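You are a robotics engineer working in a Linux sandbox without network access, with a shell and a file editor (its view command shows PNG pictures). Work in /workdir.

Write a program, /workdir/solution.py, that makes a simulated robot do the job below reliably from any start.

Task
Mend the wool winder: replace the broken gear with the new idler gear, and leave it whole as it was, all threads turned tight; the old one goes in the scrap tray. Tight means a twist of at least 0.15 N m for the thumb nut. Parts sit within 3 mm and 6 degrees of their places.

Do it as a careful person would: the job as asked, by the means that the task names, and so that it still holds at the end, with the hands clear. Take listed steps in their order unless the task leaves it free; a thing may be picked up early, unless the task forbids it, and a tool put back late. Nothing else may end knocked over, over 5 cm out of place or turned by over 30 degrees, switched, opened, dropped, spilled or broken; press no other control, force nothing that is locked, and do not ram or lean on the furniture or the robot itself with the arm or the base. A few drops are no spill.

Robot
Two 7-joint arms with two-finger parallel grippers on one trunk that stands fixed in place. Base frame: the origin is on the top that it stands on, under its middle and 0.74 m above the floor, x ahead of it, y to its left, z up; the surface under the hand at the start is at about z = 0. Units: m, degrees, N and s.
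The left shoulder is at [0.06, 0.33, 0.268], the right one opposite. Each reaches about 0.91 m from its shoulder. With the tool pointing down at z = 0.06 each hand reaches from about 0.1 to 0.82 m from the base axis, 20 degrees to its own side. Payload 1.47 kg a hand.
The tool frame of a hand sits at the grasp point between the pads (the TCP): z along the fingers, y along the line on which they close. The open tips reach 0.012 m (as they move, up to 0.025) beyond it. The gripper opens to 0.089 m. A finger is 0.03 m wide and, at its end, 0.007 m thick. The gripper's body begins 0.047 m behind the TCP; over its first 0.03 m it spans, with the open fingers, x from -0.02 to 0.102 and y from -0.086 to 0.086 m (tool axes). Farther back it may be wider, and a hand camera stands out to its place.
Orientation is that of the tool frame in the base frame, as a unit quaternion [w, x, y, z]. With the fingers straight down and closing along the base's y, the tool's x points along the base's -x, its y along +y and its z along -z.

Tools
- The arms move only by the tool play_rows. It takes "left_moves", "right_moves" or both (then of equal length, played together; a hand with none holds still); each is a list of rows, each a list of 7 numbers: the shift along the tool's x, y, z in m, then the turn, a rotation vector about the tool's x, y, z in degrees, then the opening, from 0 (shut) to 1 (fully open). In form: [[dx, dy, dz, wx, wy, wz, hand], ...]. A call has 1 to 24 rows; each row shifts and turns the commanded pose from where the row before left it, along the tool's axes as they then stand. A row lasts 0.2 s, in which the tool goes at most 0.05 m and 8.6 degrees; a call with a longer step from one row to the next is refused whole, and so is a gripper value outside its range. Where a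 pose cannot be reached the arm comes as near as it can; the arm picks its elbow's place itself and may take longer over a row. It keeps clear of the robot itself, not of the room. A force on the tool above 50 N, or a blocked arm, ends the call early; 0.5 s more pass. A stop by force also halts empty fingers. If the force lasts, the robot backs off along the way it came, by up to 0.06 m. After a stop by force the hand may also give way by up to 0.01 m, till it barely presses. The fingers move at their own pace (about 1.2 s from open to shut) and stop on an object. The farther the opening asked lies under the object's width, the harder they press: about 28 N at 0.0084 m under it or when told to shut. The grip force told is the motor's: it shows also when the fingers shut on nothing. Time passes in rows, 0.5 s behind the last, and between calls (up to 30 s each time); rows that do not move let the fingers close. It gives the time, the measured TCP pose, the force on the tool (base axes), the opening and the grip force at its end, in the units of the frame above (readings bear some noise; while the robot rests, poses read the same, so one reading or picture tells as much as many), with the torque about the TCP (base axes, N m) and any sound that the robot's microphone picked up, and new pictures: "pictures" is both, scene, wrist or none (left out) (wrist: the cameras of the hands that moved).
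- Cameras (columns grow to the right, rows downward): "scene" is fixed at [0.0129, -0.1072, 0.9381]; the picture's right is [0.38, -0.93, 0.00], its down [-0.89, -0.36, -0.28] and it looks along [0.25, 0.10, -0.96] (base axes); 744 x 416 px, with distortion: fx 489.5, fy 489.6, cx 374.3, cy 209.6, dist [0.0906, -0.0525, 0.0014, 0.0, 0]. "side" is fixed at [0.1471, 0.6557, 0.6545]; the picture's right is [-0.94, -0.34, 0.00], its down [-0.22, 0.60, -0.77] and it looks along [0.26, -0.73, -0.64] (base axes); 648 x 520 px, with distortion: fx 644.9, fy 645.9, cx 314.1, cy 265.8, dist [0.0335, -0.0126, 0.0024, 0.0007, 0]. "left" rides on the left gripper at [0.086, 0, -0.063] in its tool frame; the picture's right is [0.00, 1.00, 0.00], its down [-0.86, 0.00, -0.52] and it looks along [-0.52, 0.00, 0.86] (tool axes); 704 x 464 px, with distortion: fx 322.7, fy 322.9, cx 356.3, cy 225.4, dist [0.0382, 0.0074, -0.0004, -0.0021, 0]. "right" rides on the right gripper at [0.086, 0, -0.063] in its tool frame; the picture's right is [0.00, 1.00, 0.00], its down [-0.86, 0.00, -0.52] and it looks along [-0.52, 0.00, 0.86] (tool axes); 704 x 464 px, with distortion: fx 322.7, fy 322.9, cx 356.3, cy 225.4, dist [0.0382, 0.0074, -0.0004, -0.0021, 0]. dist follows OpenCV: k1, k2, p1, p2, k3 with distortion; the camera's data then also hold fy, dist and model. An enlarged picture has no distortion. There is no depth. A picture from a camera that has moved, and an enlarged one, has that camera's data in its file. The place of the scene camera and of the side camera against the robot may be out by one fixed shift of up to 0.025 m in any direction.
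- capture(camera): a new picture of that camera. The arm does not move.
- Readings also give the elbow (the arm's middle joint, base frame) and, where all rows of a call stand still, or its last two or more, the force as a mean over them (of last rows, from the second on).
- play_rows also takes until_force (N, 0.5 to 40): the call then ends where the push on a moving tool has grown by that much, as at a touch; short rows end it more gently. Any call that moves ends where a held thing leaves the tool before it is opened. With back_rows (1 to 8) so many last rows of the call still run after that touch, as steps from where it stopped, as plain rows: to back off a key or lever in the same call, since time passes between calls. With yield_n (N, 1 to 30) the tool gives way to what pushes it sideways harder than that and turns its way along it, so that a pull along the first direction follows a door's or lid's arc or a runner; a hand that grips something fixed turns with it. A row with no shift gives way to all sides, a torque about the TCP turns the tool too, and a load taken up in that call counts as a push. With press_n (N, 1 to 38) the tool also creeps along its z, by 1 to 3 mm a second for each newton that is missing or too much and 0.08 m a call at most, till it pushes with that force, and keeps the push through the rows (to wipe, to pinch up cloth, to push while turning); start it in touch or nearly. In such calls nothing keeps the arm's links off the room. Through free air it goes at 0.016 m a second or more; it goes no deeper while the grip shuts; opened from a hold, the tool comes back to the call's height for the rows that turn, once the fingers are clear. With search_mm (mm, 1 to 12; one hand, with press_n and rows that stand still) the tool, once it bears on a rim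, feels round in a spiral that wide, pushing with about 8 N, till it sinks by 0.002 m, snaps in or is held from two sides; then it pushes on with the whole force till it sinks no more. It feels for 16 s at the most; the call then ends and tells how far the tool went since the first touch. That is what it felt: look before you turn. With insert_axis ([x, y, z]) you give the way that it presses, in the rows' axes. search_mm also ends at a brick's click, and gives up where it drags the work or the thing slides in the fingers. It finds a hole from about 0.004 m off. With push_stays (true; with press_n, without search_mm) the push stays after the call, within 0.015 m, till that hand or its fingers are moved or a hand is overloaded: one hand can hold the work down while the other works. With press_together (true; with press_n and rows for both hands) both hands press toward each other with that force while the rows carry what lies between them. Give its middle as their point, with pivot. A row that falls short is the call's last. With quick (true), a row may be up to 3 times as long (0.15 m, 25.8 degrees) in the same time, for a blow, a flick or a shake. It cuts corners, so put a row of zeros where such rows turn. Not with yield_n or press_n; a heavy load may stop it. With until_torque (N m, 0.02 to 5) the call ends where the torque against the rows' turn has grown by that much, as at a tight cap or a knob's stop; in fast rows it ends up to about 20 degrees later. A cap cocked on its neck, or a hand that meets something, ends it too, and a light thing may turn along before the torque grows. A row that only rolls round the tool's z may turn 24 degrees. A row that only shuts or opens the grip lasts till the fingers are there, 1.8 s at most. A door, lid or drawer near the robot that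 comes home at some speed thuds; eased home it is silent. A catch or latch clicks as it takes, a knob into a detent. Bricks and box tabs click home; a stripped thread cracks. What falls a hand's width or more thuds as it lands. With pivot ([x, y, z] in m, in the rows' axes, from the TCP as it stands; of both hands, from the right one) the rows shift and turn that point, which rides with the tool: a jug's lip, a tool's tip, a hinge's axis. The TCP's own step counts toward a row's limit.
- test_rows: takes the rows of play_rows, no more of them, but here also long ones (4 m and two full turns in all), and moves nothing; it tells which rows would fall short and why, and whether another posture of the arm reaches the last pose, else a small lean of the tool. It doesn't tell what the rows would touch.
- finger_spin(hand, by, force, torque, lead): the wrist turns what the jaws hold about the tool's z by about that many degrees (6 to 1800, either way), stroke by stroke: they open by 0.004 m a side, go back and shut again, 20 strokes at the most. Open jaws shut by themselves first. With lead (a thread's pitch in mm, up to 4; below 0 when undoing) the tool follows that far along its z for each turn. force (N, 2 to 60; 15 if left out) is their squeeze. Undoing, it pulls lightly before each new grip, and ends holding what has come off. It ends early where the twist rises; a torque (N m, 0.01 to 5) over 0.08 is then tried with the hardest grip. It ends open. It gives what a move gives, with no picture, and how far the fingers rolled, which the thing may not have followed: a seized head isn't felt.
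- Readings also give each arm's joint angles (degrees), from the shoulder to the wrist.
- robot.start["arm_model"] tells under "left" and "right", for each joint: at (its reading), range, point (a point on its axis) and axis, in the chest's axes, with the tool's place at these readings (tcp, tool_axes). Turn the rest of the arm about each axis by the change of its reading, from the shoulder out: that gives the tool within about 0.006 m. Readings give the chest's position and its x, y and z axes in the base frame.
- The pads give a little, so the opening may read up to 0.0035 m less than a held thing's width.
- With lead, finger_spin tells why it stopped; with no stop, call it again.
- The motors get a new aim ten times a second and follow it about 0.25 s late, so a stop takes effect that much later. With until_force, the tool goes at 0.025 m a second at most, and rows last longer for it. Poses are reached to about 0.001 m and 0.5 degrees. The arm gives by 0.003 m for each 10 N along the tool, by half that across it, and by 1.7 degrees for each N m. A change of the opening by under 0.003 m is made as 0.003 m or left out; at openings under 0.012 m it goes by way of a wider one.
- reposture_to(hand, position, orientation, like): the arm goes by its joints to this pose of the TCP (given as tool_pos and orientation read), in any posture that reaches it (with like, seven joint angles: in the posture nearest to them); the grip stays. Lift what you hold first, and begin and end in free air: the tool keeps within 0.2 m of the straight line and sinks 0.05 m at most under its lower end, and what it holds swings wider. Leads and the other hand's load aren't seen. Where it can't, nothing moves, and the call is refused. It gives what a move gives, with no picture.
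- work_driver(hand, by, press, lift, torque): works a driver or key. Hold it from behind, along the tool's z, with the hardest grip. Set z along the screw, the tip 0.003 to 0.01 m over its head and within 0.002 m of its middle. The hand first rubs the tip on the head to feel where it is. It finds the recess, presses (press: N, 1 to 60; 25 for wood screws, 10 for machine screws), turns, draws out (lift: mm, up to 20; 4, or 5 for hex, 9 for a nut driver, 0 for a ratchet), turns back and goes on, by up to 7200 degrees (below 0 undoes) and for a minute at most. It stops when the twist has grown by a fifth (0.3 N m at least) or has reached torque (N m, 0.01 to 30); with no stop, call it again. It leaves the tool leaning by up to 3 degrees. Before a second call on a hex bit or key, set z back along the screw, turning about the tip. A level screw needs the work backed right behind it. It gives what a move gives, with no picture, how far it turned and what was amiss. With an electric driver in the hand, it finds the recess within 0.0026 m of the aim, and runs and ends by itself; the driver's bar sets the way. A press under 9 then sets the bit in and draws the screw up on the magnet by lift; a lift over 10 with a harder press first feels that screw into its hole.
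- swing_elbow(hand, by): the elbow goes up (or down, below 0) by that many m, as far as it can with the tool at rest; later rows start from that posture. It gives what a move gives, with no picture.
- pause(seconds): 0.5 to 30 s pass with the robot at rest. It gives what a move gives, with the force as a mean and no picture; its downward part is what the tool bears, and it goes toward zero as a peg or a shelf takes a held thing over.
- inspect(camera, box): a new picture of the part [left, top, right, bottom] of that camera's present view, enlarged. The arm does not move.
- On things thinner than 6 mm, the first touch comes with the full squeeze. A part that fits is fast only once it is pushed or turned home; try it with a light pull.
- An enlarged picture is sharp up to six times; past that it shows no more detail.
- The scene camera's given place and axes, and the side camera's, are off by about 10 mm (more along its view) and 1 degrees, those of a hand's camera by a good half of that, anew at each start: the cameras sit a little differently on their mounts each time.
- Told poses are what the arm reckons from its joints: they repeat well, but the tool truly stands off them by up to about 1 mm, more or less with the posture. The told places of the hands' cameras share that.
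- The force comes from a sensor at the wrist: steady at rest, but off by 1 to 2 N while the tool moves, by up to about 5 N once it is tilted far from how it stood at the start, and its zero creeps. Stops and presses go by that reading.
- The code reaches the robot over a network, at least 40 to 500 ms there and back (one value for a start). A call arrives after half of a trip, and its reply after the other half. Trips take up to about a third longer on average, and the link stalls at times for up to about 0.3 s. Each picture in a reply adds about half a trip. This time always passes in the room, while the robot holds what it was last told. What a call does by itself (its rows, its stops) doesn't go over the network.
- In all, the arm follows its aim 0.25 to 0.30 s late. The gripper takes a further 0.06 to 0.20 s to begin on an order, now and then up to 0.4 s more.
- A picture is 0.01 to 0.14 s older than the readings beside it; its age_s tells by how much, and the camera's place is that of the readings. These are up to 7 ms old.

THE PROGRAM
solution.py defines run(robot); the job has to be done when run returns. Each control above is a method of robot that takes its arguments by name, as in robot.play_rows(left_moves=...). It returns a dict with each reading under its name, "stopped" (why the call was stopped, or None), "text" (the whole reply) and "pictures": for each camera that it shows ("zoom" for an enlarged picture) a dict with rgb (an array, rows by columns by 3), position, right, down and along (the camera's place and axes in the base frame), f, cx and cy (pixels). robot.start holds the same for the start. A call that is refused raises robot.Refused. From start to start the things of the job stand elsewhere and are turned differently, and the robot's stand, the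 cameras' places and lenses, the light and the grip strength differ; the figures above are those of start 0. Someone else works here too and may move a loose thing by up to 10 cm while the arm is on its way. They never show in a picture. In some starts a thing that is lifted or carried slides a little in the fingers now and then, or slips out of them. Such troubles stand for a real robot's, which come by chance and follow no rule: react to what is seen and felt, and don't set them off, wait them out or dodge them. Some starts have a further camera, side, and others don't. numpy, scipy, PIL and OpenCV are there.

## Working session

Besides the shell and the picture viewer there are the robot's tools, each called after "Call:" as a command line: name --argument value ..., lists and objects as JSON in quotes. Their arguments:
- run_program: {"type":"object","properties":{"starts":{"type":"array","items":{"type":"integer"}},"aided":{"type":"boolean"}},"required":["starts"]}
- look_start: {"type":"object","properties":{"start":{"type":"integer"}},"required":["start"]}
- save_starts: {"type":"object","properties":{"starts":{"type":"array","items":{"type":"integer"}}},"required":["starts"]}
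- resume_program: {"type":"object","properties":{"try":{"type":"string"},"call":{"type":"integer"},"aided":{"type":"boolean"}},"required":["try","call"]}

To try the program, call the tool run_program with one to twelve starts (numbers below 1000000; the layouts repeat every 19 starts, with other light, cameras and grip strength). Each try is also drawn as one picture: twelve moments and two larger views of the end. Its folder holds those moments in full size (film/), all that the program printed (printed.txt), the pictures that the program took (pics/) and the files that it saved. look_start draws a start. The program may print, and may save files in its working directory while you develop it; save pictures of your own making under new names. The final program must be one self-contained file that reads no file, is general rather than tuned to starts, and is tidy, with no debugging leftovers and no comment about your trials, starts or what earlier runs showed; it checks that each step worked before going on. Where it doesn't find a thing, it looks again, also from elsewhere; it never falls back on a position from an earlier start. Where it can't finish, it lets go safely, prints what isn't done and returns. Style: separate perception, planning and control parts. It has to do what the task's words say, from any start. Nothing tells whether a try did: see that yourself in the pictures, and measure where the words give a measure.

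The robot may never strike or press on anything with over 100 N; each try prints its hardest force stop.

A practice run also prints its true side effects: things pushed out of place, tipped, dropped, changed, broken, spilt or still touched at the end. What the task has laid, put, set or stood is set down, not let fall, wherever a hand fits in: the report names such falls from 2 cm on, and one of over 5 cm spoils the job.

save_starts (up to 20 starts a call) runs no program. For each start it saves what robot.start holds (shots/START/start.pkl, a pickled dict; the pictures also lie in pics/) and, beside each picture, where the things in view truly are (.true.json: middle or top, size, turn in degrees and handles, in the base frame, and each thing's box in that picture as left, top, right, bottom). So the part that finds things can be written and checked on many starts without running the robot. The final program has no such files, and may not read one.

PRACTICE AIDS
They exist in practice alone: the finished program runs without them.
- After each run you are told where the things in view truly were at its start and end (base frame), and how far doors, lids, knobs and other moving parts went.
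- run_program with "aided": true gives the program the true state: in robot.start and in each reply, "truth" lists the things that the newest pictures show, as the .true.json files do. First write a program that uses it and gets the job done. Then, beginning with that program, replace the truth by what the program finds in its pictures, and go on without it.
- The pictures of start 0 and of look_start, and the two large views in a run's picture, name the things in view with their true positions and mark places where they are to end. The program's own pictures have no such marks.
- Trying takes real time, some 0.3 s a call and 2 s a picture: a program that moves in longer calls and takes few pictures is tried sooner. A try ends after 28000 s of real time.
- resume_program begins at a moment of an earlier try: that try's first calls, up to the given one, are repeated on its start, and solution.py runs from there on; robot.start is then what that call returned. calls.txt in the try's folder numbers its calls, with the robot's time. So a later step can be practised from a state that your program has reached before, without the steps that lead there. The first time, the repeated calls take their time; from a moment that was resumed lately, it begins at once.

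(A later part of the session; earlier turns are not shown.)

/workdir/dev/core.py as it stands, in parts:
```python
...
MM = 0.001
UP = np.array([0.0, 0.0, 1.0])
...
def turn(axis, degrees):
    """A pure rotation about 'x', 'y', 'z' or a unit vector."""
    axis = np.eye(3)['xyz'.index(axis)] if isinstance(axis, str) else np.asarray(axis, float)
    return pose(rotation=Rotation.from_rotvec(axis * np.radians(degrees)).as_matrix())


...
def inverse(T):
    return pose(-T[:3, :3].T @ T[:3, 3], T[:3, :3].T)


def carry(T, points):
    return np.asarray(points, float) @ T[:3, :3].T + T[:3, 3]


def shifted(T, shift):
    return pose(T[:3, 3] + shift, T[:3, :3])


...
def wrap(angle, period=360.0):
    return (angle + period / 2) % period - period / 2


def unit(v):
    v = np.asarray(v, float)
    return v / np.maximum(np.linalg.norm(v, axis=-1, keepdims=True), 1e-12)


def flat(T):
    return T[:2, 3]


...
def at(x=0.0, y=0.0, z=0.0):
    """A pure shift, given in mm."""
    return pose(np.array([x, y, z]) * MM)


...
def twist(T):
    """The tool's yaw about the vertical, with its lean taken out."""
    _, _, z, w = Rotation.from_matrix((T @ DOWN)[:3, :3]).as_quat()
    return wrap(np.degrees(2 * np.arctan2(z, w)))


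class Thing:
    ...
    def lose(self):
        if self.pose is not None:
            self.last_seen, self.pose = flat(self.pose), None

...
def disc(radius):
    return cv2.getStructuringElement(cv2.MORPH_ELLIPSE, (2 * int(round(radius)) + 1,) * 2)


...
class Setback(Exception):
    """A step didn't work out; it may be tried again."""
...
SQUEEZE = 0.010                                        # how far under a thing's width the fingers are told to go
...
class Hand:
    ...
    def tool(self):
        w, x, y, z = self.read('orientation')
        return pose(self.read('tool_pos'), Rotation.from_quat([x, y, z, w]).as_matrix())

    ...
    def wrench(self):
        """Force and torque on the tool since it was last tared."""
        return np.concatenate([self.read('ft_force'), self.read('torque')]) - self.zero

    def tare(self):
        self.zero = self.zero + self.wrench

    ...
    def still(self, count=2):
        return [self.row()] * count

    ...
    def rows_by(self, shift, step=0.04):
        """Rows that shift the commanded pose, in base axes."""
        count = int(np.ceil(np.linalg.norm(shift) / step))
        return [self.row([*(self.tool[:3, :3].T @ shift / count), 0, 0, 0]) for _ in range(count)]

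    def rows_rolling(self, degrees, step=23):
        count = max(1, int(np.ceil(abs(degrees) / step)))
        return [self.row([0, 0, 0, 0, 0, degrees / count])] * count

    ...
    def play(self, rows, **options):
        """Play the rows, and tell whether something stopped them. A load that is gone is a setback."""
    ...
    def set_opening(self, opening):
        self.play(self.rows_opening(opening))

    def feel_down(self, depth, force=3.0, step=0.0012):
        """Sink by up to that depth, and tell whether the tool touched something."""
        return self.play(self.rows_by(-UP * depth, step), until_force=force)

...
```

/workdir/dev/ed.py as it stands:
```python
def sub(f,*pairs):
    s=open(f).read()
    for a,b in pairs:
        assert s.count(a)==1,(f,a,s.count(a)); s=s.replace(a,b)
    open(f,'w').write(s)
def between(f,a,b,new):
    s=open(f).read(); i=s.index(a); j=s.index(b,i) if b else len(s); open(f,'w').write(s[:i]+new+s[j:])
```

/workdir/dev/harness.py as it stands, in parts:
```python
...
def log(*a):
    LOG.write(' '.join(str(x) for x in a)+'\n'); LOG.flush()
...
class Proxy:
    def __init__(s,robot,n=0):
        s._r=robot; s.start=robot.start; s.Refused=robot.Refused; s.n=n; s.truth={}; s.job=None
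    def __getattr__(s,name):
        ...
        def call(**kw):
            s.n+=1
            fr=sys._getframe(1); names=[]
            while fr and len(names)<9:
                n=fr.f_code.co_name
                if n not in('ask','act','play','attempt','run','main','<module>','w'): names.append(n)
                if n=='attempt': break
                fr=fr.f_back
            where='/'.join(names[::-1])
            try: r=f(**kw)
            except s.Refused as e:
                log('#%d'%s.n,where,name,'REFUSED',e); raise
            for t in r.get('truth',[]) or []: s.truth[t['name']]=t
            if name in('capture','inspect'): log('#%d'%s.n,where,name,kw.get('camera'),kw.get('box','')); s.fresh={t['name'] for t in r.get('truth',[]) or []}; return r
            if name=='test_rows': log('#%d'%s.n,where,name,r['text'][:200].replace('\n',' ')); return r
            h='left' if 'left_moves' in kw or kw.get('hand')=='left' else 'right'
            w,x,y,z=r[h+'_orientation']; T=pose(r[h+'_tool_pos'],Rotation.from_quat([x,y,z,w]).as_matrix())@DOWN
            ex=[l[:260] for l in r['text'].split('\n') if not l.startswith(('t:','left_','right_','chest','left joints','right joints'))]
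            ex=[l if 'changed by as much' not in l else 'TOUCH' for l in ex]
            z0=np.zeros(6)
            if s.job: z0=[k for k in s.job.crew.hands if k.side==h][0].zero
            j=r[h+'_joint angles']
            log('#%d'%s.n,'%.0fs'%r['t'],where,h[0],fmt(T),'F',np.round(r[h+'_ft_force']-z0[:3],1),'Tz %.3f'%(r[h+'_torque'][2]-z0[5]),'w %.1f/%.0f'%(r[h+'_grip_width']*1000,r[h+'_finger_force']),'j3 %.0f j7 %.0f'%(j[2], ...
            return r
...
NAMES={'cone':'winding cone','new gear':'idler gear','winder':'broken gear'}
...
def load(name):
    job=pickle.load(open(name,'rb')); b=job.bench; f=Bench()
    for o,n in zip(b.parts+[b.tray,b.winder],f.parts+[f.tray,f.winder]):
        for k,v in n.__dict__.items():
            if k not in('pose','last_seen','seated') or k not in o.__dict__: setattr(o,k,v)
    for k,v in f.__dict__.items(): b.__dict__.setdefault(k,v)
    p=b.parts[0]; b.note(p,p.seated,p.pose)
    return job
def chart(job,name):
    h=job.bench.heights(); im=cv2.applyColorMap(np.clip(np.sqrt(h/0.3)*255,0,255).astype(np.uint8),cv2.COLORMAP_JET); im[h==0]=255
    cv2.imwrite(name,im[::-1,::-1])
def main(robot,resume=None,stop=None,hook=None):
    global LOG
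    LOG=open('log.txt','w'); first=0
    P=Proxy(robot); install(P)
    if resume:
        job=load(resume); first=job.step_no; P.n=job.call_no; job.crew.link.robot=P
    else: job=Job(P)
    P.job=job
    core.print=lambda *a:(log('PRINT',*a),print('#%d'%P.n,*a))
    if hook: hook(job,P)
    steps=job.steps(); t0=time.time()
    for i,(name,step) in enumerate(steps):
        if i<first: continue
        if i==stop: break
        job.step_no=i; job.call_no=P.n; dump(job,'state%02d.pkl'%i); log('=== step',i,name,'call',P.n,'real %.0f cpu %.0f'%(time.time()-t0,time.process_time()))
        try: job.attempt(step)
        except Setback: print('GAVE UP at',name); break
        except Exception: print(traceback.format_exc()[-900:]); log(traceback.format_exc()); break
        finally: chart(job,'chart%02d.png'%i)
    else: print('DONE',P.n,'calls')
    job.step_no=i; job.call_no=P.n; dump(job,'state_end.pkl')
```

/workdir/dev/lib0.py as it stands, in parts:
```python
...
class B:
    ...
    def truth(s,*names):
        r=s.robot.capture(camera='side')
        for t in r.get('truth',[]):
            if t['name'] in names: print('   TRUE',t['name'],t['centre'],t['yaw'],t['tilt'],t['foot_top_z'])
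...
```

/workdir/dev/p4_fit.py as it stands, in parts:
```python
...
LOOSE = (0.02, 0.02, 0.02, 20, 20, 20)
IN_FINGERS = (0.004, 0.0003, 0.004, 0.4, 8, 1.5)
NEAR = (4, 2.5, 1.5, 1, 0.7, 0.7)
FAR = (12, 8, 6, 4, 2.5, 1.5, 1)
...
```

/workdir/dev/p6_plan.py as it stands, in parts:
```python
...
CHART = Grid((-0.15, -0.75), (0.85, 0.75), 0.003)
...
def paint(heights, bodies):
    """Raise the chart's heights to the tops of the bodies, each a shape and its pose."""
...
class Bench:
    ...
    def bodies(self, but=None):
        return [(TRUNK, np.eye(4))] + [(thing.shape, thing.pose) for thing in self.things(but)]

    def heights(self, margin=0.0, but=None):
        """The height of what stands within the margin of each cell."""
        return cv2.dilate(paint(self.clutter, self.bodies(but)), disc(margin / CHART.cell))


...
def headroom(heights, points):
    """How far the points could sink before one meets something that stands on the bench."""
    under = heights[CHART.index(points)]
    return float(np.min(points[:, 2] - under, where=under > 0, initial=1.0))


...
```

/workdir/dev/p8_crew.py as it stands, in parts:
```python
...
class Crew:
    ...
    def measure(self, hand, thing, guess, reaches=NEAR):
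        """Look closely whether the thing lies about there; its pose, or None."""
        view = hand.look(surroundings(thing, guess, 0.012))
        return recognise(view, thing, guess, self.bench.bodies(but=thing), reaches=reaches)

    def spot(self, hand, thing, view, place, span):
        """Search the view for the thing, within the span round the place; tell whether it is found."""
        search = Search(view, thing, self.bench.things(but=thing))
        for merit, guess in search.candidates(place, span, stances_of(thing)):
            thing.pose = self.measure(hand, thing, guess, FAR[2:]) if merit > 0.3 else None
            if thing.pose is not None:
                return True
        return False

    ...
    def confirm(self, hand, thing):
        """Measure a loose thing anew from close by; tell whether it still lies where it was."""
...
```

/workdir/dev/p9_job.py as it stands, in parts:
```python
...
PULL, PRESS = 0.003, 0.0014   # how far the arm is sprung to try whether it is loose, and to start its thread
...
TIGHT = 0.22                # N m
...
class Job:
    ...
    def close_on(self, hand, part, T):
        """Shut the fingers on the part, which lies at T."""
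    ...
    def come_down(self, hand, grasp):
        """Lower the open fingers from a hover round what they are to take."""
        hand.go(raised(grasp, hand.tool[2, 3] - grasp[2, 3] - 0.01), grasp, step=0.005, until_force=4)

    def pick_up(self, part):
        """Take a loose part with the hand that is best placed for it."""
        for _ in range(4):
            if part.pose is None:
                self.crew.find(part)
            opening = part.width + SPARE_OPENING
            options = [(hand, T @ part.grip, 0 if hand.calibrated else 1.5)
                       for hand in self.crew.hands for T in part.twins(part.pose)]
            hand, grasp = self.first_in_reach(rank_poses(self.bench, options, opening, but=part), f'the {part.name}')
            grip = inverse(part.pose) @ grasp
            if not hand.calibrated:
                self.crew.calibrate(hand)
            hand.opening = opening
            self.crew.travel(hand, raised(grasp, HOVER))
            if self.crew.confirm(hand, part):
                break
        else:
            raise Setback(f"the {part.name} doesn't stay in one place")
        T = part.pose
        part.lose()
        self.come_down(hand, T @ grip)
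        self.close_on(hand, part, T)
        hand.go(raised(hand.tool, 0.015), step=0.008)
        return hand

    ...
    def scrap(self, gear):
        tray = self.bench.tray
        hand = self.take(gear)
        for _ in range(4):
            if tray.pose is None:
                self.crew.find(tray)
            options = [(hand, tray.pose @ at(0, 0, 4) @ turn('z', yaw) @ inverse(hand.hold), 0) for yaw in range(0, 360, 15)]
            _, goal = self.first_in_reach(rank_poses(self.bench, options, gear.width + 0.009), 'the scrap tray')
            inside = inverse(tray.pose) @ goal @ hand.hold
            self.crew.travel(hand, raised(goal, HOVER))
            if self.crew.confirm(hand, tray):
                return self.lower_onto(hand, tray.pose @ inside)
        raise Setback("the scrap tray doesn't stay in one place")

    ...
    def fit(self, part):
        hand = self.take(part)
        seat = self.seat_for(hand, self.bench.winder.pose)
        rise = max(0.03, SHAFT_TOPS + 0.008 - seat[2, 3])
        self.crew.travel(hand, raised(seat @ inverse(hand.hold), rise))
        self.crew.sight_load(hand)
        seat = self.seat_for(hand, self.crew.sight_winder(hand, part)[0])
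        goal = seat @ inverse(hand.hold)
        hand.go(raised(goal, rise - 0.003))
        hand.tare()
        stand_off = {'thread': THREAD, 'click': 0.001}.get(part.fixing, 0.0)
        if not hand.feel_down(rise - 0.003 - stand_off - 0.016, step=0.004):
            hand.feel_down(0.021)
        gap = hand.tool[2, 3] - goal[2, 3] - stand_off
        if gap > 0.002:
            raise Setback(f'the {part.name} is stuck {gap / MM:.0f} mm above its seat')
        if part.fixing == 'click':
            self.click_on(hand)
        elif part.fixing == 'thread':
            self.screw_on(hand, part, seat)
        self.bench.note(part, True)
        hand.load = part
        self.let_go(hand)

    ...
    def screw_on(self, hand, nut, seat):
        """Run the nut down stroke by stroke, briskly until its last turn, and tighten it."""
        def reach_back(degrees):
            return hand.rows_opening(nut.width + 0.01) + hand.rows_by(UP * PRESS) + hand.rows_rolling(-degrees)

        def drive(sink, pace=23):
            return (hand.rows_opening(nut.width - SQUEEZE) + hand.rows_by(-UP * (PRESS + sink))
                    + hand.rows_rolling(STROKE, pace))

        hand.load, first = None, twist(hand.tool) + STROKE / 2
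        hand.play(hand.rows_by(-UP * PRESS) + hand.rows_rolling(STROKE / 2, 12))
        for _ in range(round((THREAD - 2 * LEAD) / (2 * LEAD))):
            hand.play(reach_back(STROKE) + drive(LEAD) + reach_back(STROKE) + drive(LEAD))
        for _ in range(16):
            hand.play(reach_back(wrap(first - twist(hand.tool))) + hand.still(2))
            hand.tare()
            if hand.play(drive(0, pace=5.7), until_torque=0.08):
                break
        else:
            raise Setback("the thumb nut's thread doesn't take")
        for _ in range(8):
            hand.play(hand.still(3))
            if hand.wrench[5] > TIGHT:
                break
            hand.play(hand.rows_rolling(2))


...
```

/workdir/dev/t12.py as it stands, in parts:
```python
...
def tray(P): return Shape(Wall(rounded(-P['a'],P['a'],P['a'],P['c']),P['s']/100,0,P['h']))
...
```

Call:
resume_program --try "021_start2" --call 108 --aided true

```text
start 2: the program ran to its end; ended at 399 s after 42 calls; force stops 0; side effects: ww idler is still touched; picture: runs/026_start2/film.png
truly, at the start (base frame, m): drive gear middle [0.365, -0.005, 0.043], turned -90.0 degrees; spindle gear middle [0.365, -0.089, 0.042], turned -90.0 degrees; idler gear middle [0.441, 0.041, 0.006], turned -99.0 degrees; bridge plate middle [0.365, -0.041, 0.036], turned -90.0 degrees; thumb nut middle [0.365, -0.053, 0.048], turned -90.0 degrees; crank middle [0.365, 0.008, 0.077], turned -90.0 degrees; winding cone middle [0.365, -0.093, 0.104], turned -90.0 degrees; broken gear middle [0.365, -0.053, 0.024], turned -90.0 degrees; dish top [0.37, -0.308, 0.004], turned -58.0 degrees; wool winder leaflet middle [0.617, -0.079, 0.133], turned -94.0 degrees; finial middle [0.355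, 0.29, 0.015], turned 180.0 degrees; scrap tray middle [0.37, -0.308, 0.009], turned -58.0 degrees
truly, at the end (base frame, m): drive gear middle [0.365, -0.005, 0.043], turned -88.0 degrees; spindle gear middle [0.365, -0.089, 0.042], turned -88.0 degrees; idler gear middle [0.365, -0.053, 0.041], turned 149.0 degrees; bridge plate middle [0.187, 0.078, 0.005], turned -90.0 degrees; thumb nut middle [0.257, -0.067, 0.007], turned -55.0 degrees; crank middle [0.258, 0.019, 0.019], turned -89.0 degrees; winding cone middle [0.174, -0.084, 0.048], turned -90.0 degrees; broken gear middle [0.371, -0.308, 0.01], turned 168.0 degrees; dish top [0.37, -0.308, 0.004], turned -58.0 degrees; wool winder leaflet middle [0.617, -0.079, 0.133], turned -94.0 degrees; scrap tray middle [0.37, -0.308, 0.009], turned -58.0 degrees; finial middle [0.355, 0.29, 0.015], turned 180.0 degrees; dress form foot middle [0.335, 0.55, 0.013], turned -90.0 degrees; padded arm middle [0.273, 0.434, 0.007], turned -86.0 degrees; bust section middle [0.408, 0.4, 0.04], turned -100.0 degrees; padded arm middle [0.272, 0.354, 0.007], turned -93.0 degrees
neighbour 0.1966492584441914 0.8053097 98
neighbour 1.715757687625703e-16 0.0 0
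0 False [ 0.3  0.2  5.2  0.2 -0.1 -0.3] [-0.3 -0.1  0.3] [('dri', -90.0), ('spi', -90.0), ('idl', 150.0)]
1 False [ 0.3  0.   5.1 -0.3  0.3  1.1] [-0.2  0.3  0.2] [('dri', -90.0), ('spi', -90.0), ('idl', 151.0)]
-1 False [-0.1 -0.   4.6  0.3 -0.  -1.1] [ 0.4  0.2 -0.1] [('dri', -90.0), ('spi', -90.0), ('idl', 149.0)]
2 False [-0.   0.1  4.8 -0.3  0.3  2.1] [0.1 0.2 0.3] [('dri', -91.0), ('spi', -90.0), ('idl', 152.0)]
-2 False [ 0.4  0.4  5.   0.1 -0.6 -2.1] [-0.1 -0.3  0.3] [('dri', -89.0), ('spi', -90.0), ('idl', 148.0)]
3 False [ 0.1  0.1  5.5 -0.1  0.4  2.8] [0.4 0.2 0.1] [('dri', -92.0), ('spi', -90.0), ('idl', 153.0)]
-3 False [ 0.2  0.3  4.6 -0.2 -0.1 -2.8] [0.4 0.  0.4] [('dri', -89.0), ('spi', -89.0), ('idl', 147.0)]
4 True [-0.3  0.1 10.8  0.1 -0.   3.7] [-0.1 -0.2  1.1] [('dri', -88.0), ('spi', -91.0), ('idl', 154.0)]
-4 False [ 0.5 -0.1  4.3  0.  -0.1 -3.6] [ 0.  -0.1  0. ] [('dri', -88.0), ('spi', -89.0), ('idl', 146.0)]
0 False [ 0.3 -0.3  5.1 -0.   0.  -0.5] [-0.2  0.  -0.1] [('dri', -88.0), ('spi', -88.0), ('idl', 149.0)]
```

```bash
cd /workdir/dev; cat > e.py <<'E'
from ed import *
sub('p4_fit.py',("IN_FINGERS = (0.004, 0.0003, 0.004, 0.4, 8, 1.5)","IN_FINGERS = (0.004, 0.0015, 0.004, 0.4, 8, 1.5)"))
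sub('p6_plan.py',('''    def heights(self, margin=0.0, but=None):''','''    def has_room(self, thing, T):
        """Whether the thing could lie at T without running into the known bodies."""
        heights = cv2.erode(paint(np.zeros(CHART.shape, np.float32), self.bodies(but=thing)), disc(2))
        return headroom(heights, carry(T, thing.shape.skin)) > -0.005

    def heights(self, margin=0.0, but=None):'''))
sub('p8_crew.py',('''            thing.pose = self.measure(hand, thing, guess, FAR[2:]) if merit > 0.3 else None
            if thing.pose is not None:
                return True
''','''            if merit > 0.3 and self.bench.has_room(thing, guess):
                thing.pose = self.measure(hand, thing, guess, FAR[2:])
                if thing.pose is not None:
                    return True
'''))
sub('p9_job.py',('''        T = part.pose
        part.lose()
        self.come_down(hand, T @ grip)
        self.close_on(hand, part, T)
''','''        self.come_down(hand, part.pose @ grip)
        if not self.crew.confirm(hand, part):
            raise Setback(f'the {part.name} was moved')
        T = part.pose
        part.lose()
        self.close_on(hand, part, T)
'''),
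('''            options = [(hand, tray.pose @ at(0, 0, 4) @ turn('z', yaw) @ inverse(hand.hold), 0) for yaw in range(0, 360, 15)]
''','''            away = unit([*(flat(tray.pose) - hand.shoulder[:2]), 0])
            options = [(hand, shifted(tray.pose @ at(0, 0, 4.5 + 25 * np.sin(np.radians(slant))), away * shift)
                        @ turn(inverse(tray.pose)[:3, :3] @ np.cross(UP, away), slant) @ turn('z', yaw) @ inverse(hand.hold),
                        slant / 5 + shift / 0.02)
                       for yaw in range(0, 360, 15) for slant, shift in ((0, 0), (0, 0.012), (8, 0.012), (16, 0.012))]
'''),
('''        if not hand.feel_down(rise - 0.003 - stand_off - 0.016, step=0.004):
            hand.feel_down(0.021)
        gap = hand.tool[2, 3] - goal[2, 3] - stand_off
        if gap > 0.002:
            raise Setback(f'the {part.name} is stuck {gap / MM:.0f} mm above its seat')
''','''        hand.feel_down(rise - 0.003 - stand_off - 0.016, step=0.004)
        for _ in range(4):
            hand.feel_down(hand.tool[2, 3] - goal[2, 3] - stand_off + 0.005, force=4)
            gap = hand.tool[2, 3] - goal[2, 3] - stand_off
            if gap < 0.002:
                break
        else:
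            raise Setback(f'the {part.name} is stuck {gap / MM:.0f} mm above its seat')
'''),
('''        for _ in range(8):
            hand.play(hand.still(3))
            if hand.wrench[5] > TIGHT:
                break
            hand.play(hand.rows_rolling(2))
''','''        peak = 0.0
        for _ in range(3):
            hand.play(reach_back(wrap(first - twist(hand.tool))) + hand.rows_by(-UP * PRESS) + hand.still(2))
            hand.tare()
            hand.set_opening(nut.width - SQUEEZE)
            for _ in range(10):
                hand.play(hand.rows_rolling(6, 2))
                peak = max(peak, hand.wrench[5])
                if peak >= TIGHT:
                    return
        if peak < 0.17:
            raise Setback("the thumb nut doesn't get tight")
'''))
sub('harness.py',('''            for t in r.get('truth',[]) or []: s.truth[t['name']]=t
''','''            for t in r.get('truth',[]) or []:
                o=s.truth.get(t['name'])
                if o and t['name'] not in('padded arm',) and np.linalg.norm(np.subtract(o['centre'],t['centre']))>0.006 and t['name'] not in s.handled: log('    MOVED',t['name'],o['centre'],o.get('yaw'),'->',t['centre'],t.get('yaw'),t.get('tilt'))
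                s.truth[t['name']]=t; s.handled.discard(t['name'])
            if s.job:
                for k in s.job.crew.hands:
                    if k.load: s.handled.add(NAMES.get(k.load.name,k.load.name))
'''),("s.truth={}; s.job=None","s.truth={}; s.job=None; s.handled=set()"),
("    core.print=lambda *a:(log('PRINT',*a),print('#%d'%P.n,*a))\n",'''    def say(*a):
        log('PRINT',*a); print('#%d'%P.n,*a)
        if 'slipped' in a[0] or 'show' in a[0] or 'moved' in a[0]:
            P.capture(camera='scene'); P.capture(camera='right')
            log('    TRUTH',[(t['name'],t['centre'],t.get('yaw'),t.get('tilt')) for t in P.truth.values() if t['name'] in ('winding cone','crank','thumb nut','bridge plate','broken gear','idler gear','scrap tray')])
    core.print=say
'''),
("        finally: chart(job,'chart%02d.png'%i)\n","        finally: chart(job,'chart%02d.png'%i)\n        if 'truth' in robot.start: P.capture(camera='scene')\n"))
E
python3 e.py && sh mkcore.sh && python3 -c "import core"; cat > ../solution.py <<'E'
import sys; sys.path.insert(0,'/workdir/dev')
import harness
def run(robot): harness.main(robot)
E
```

```text
(no output)
```

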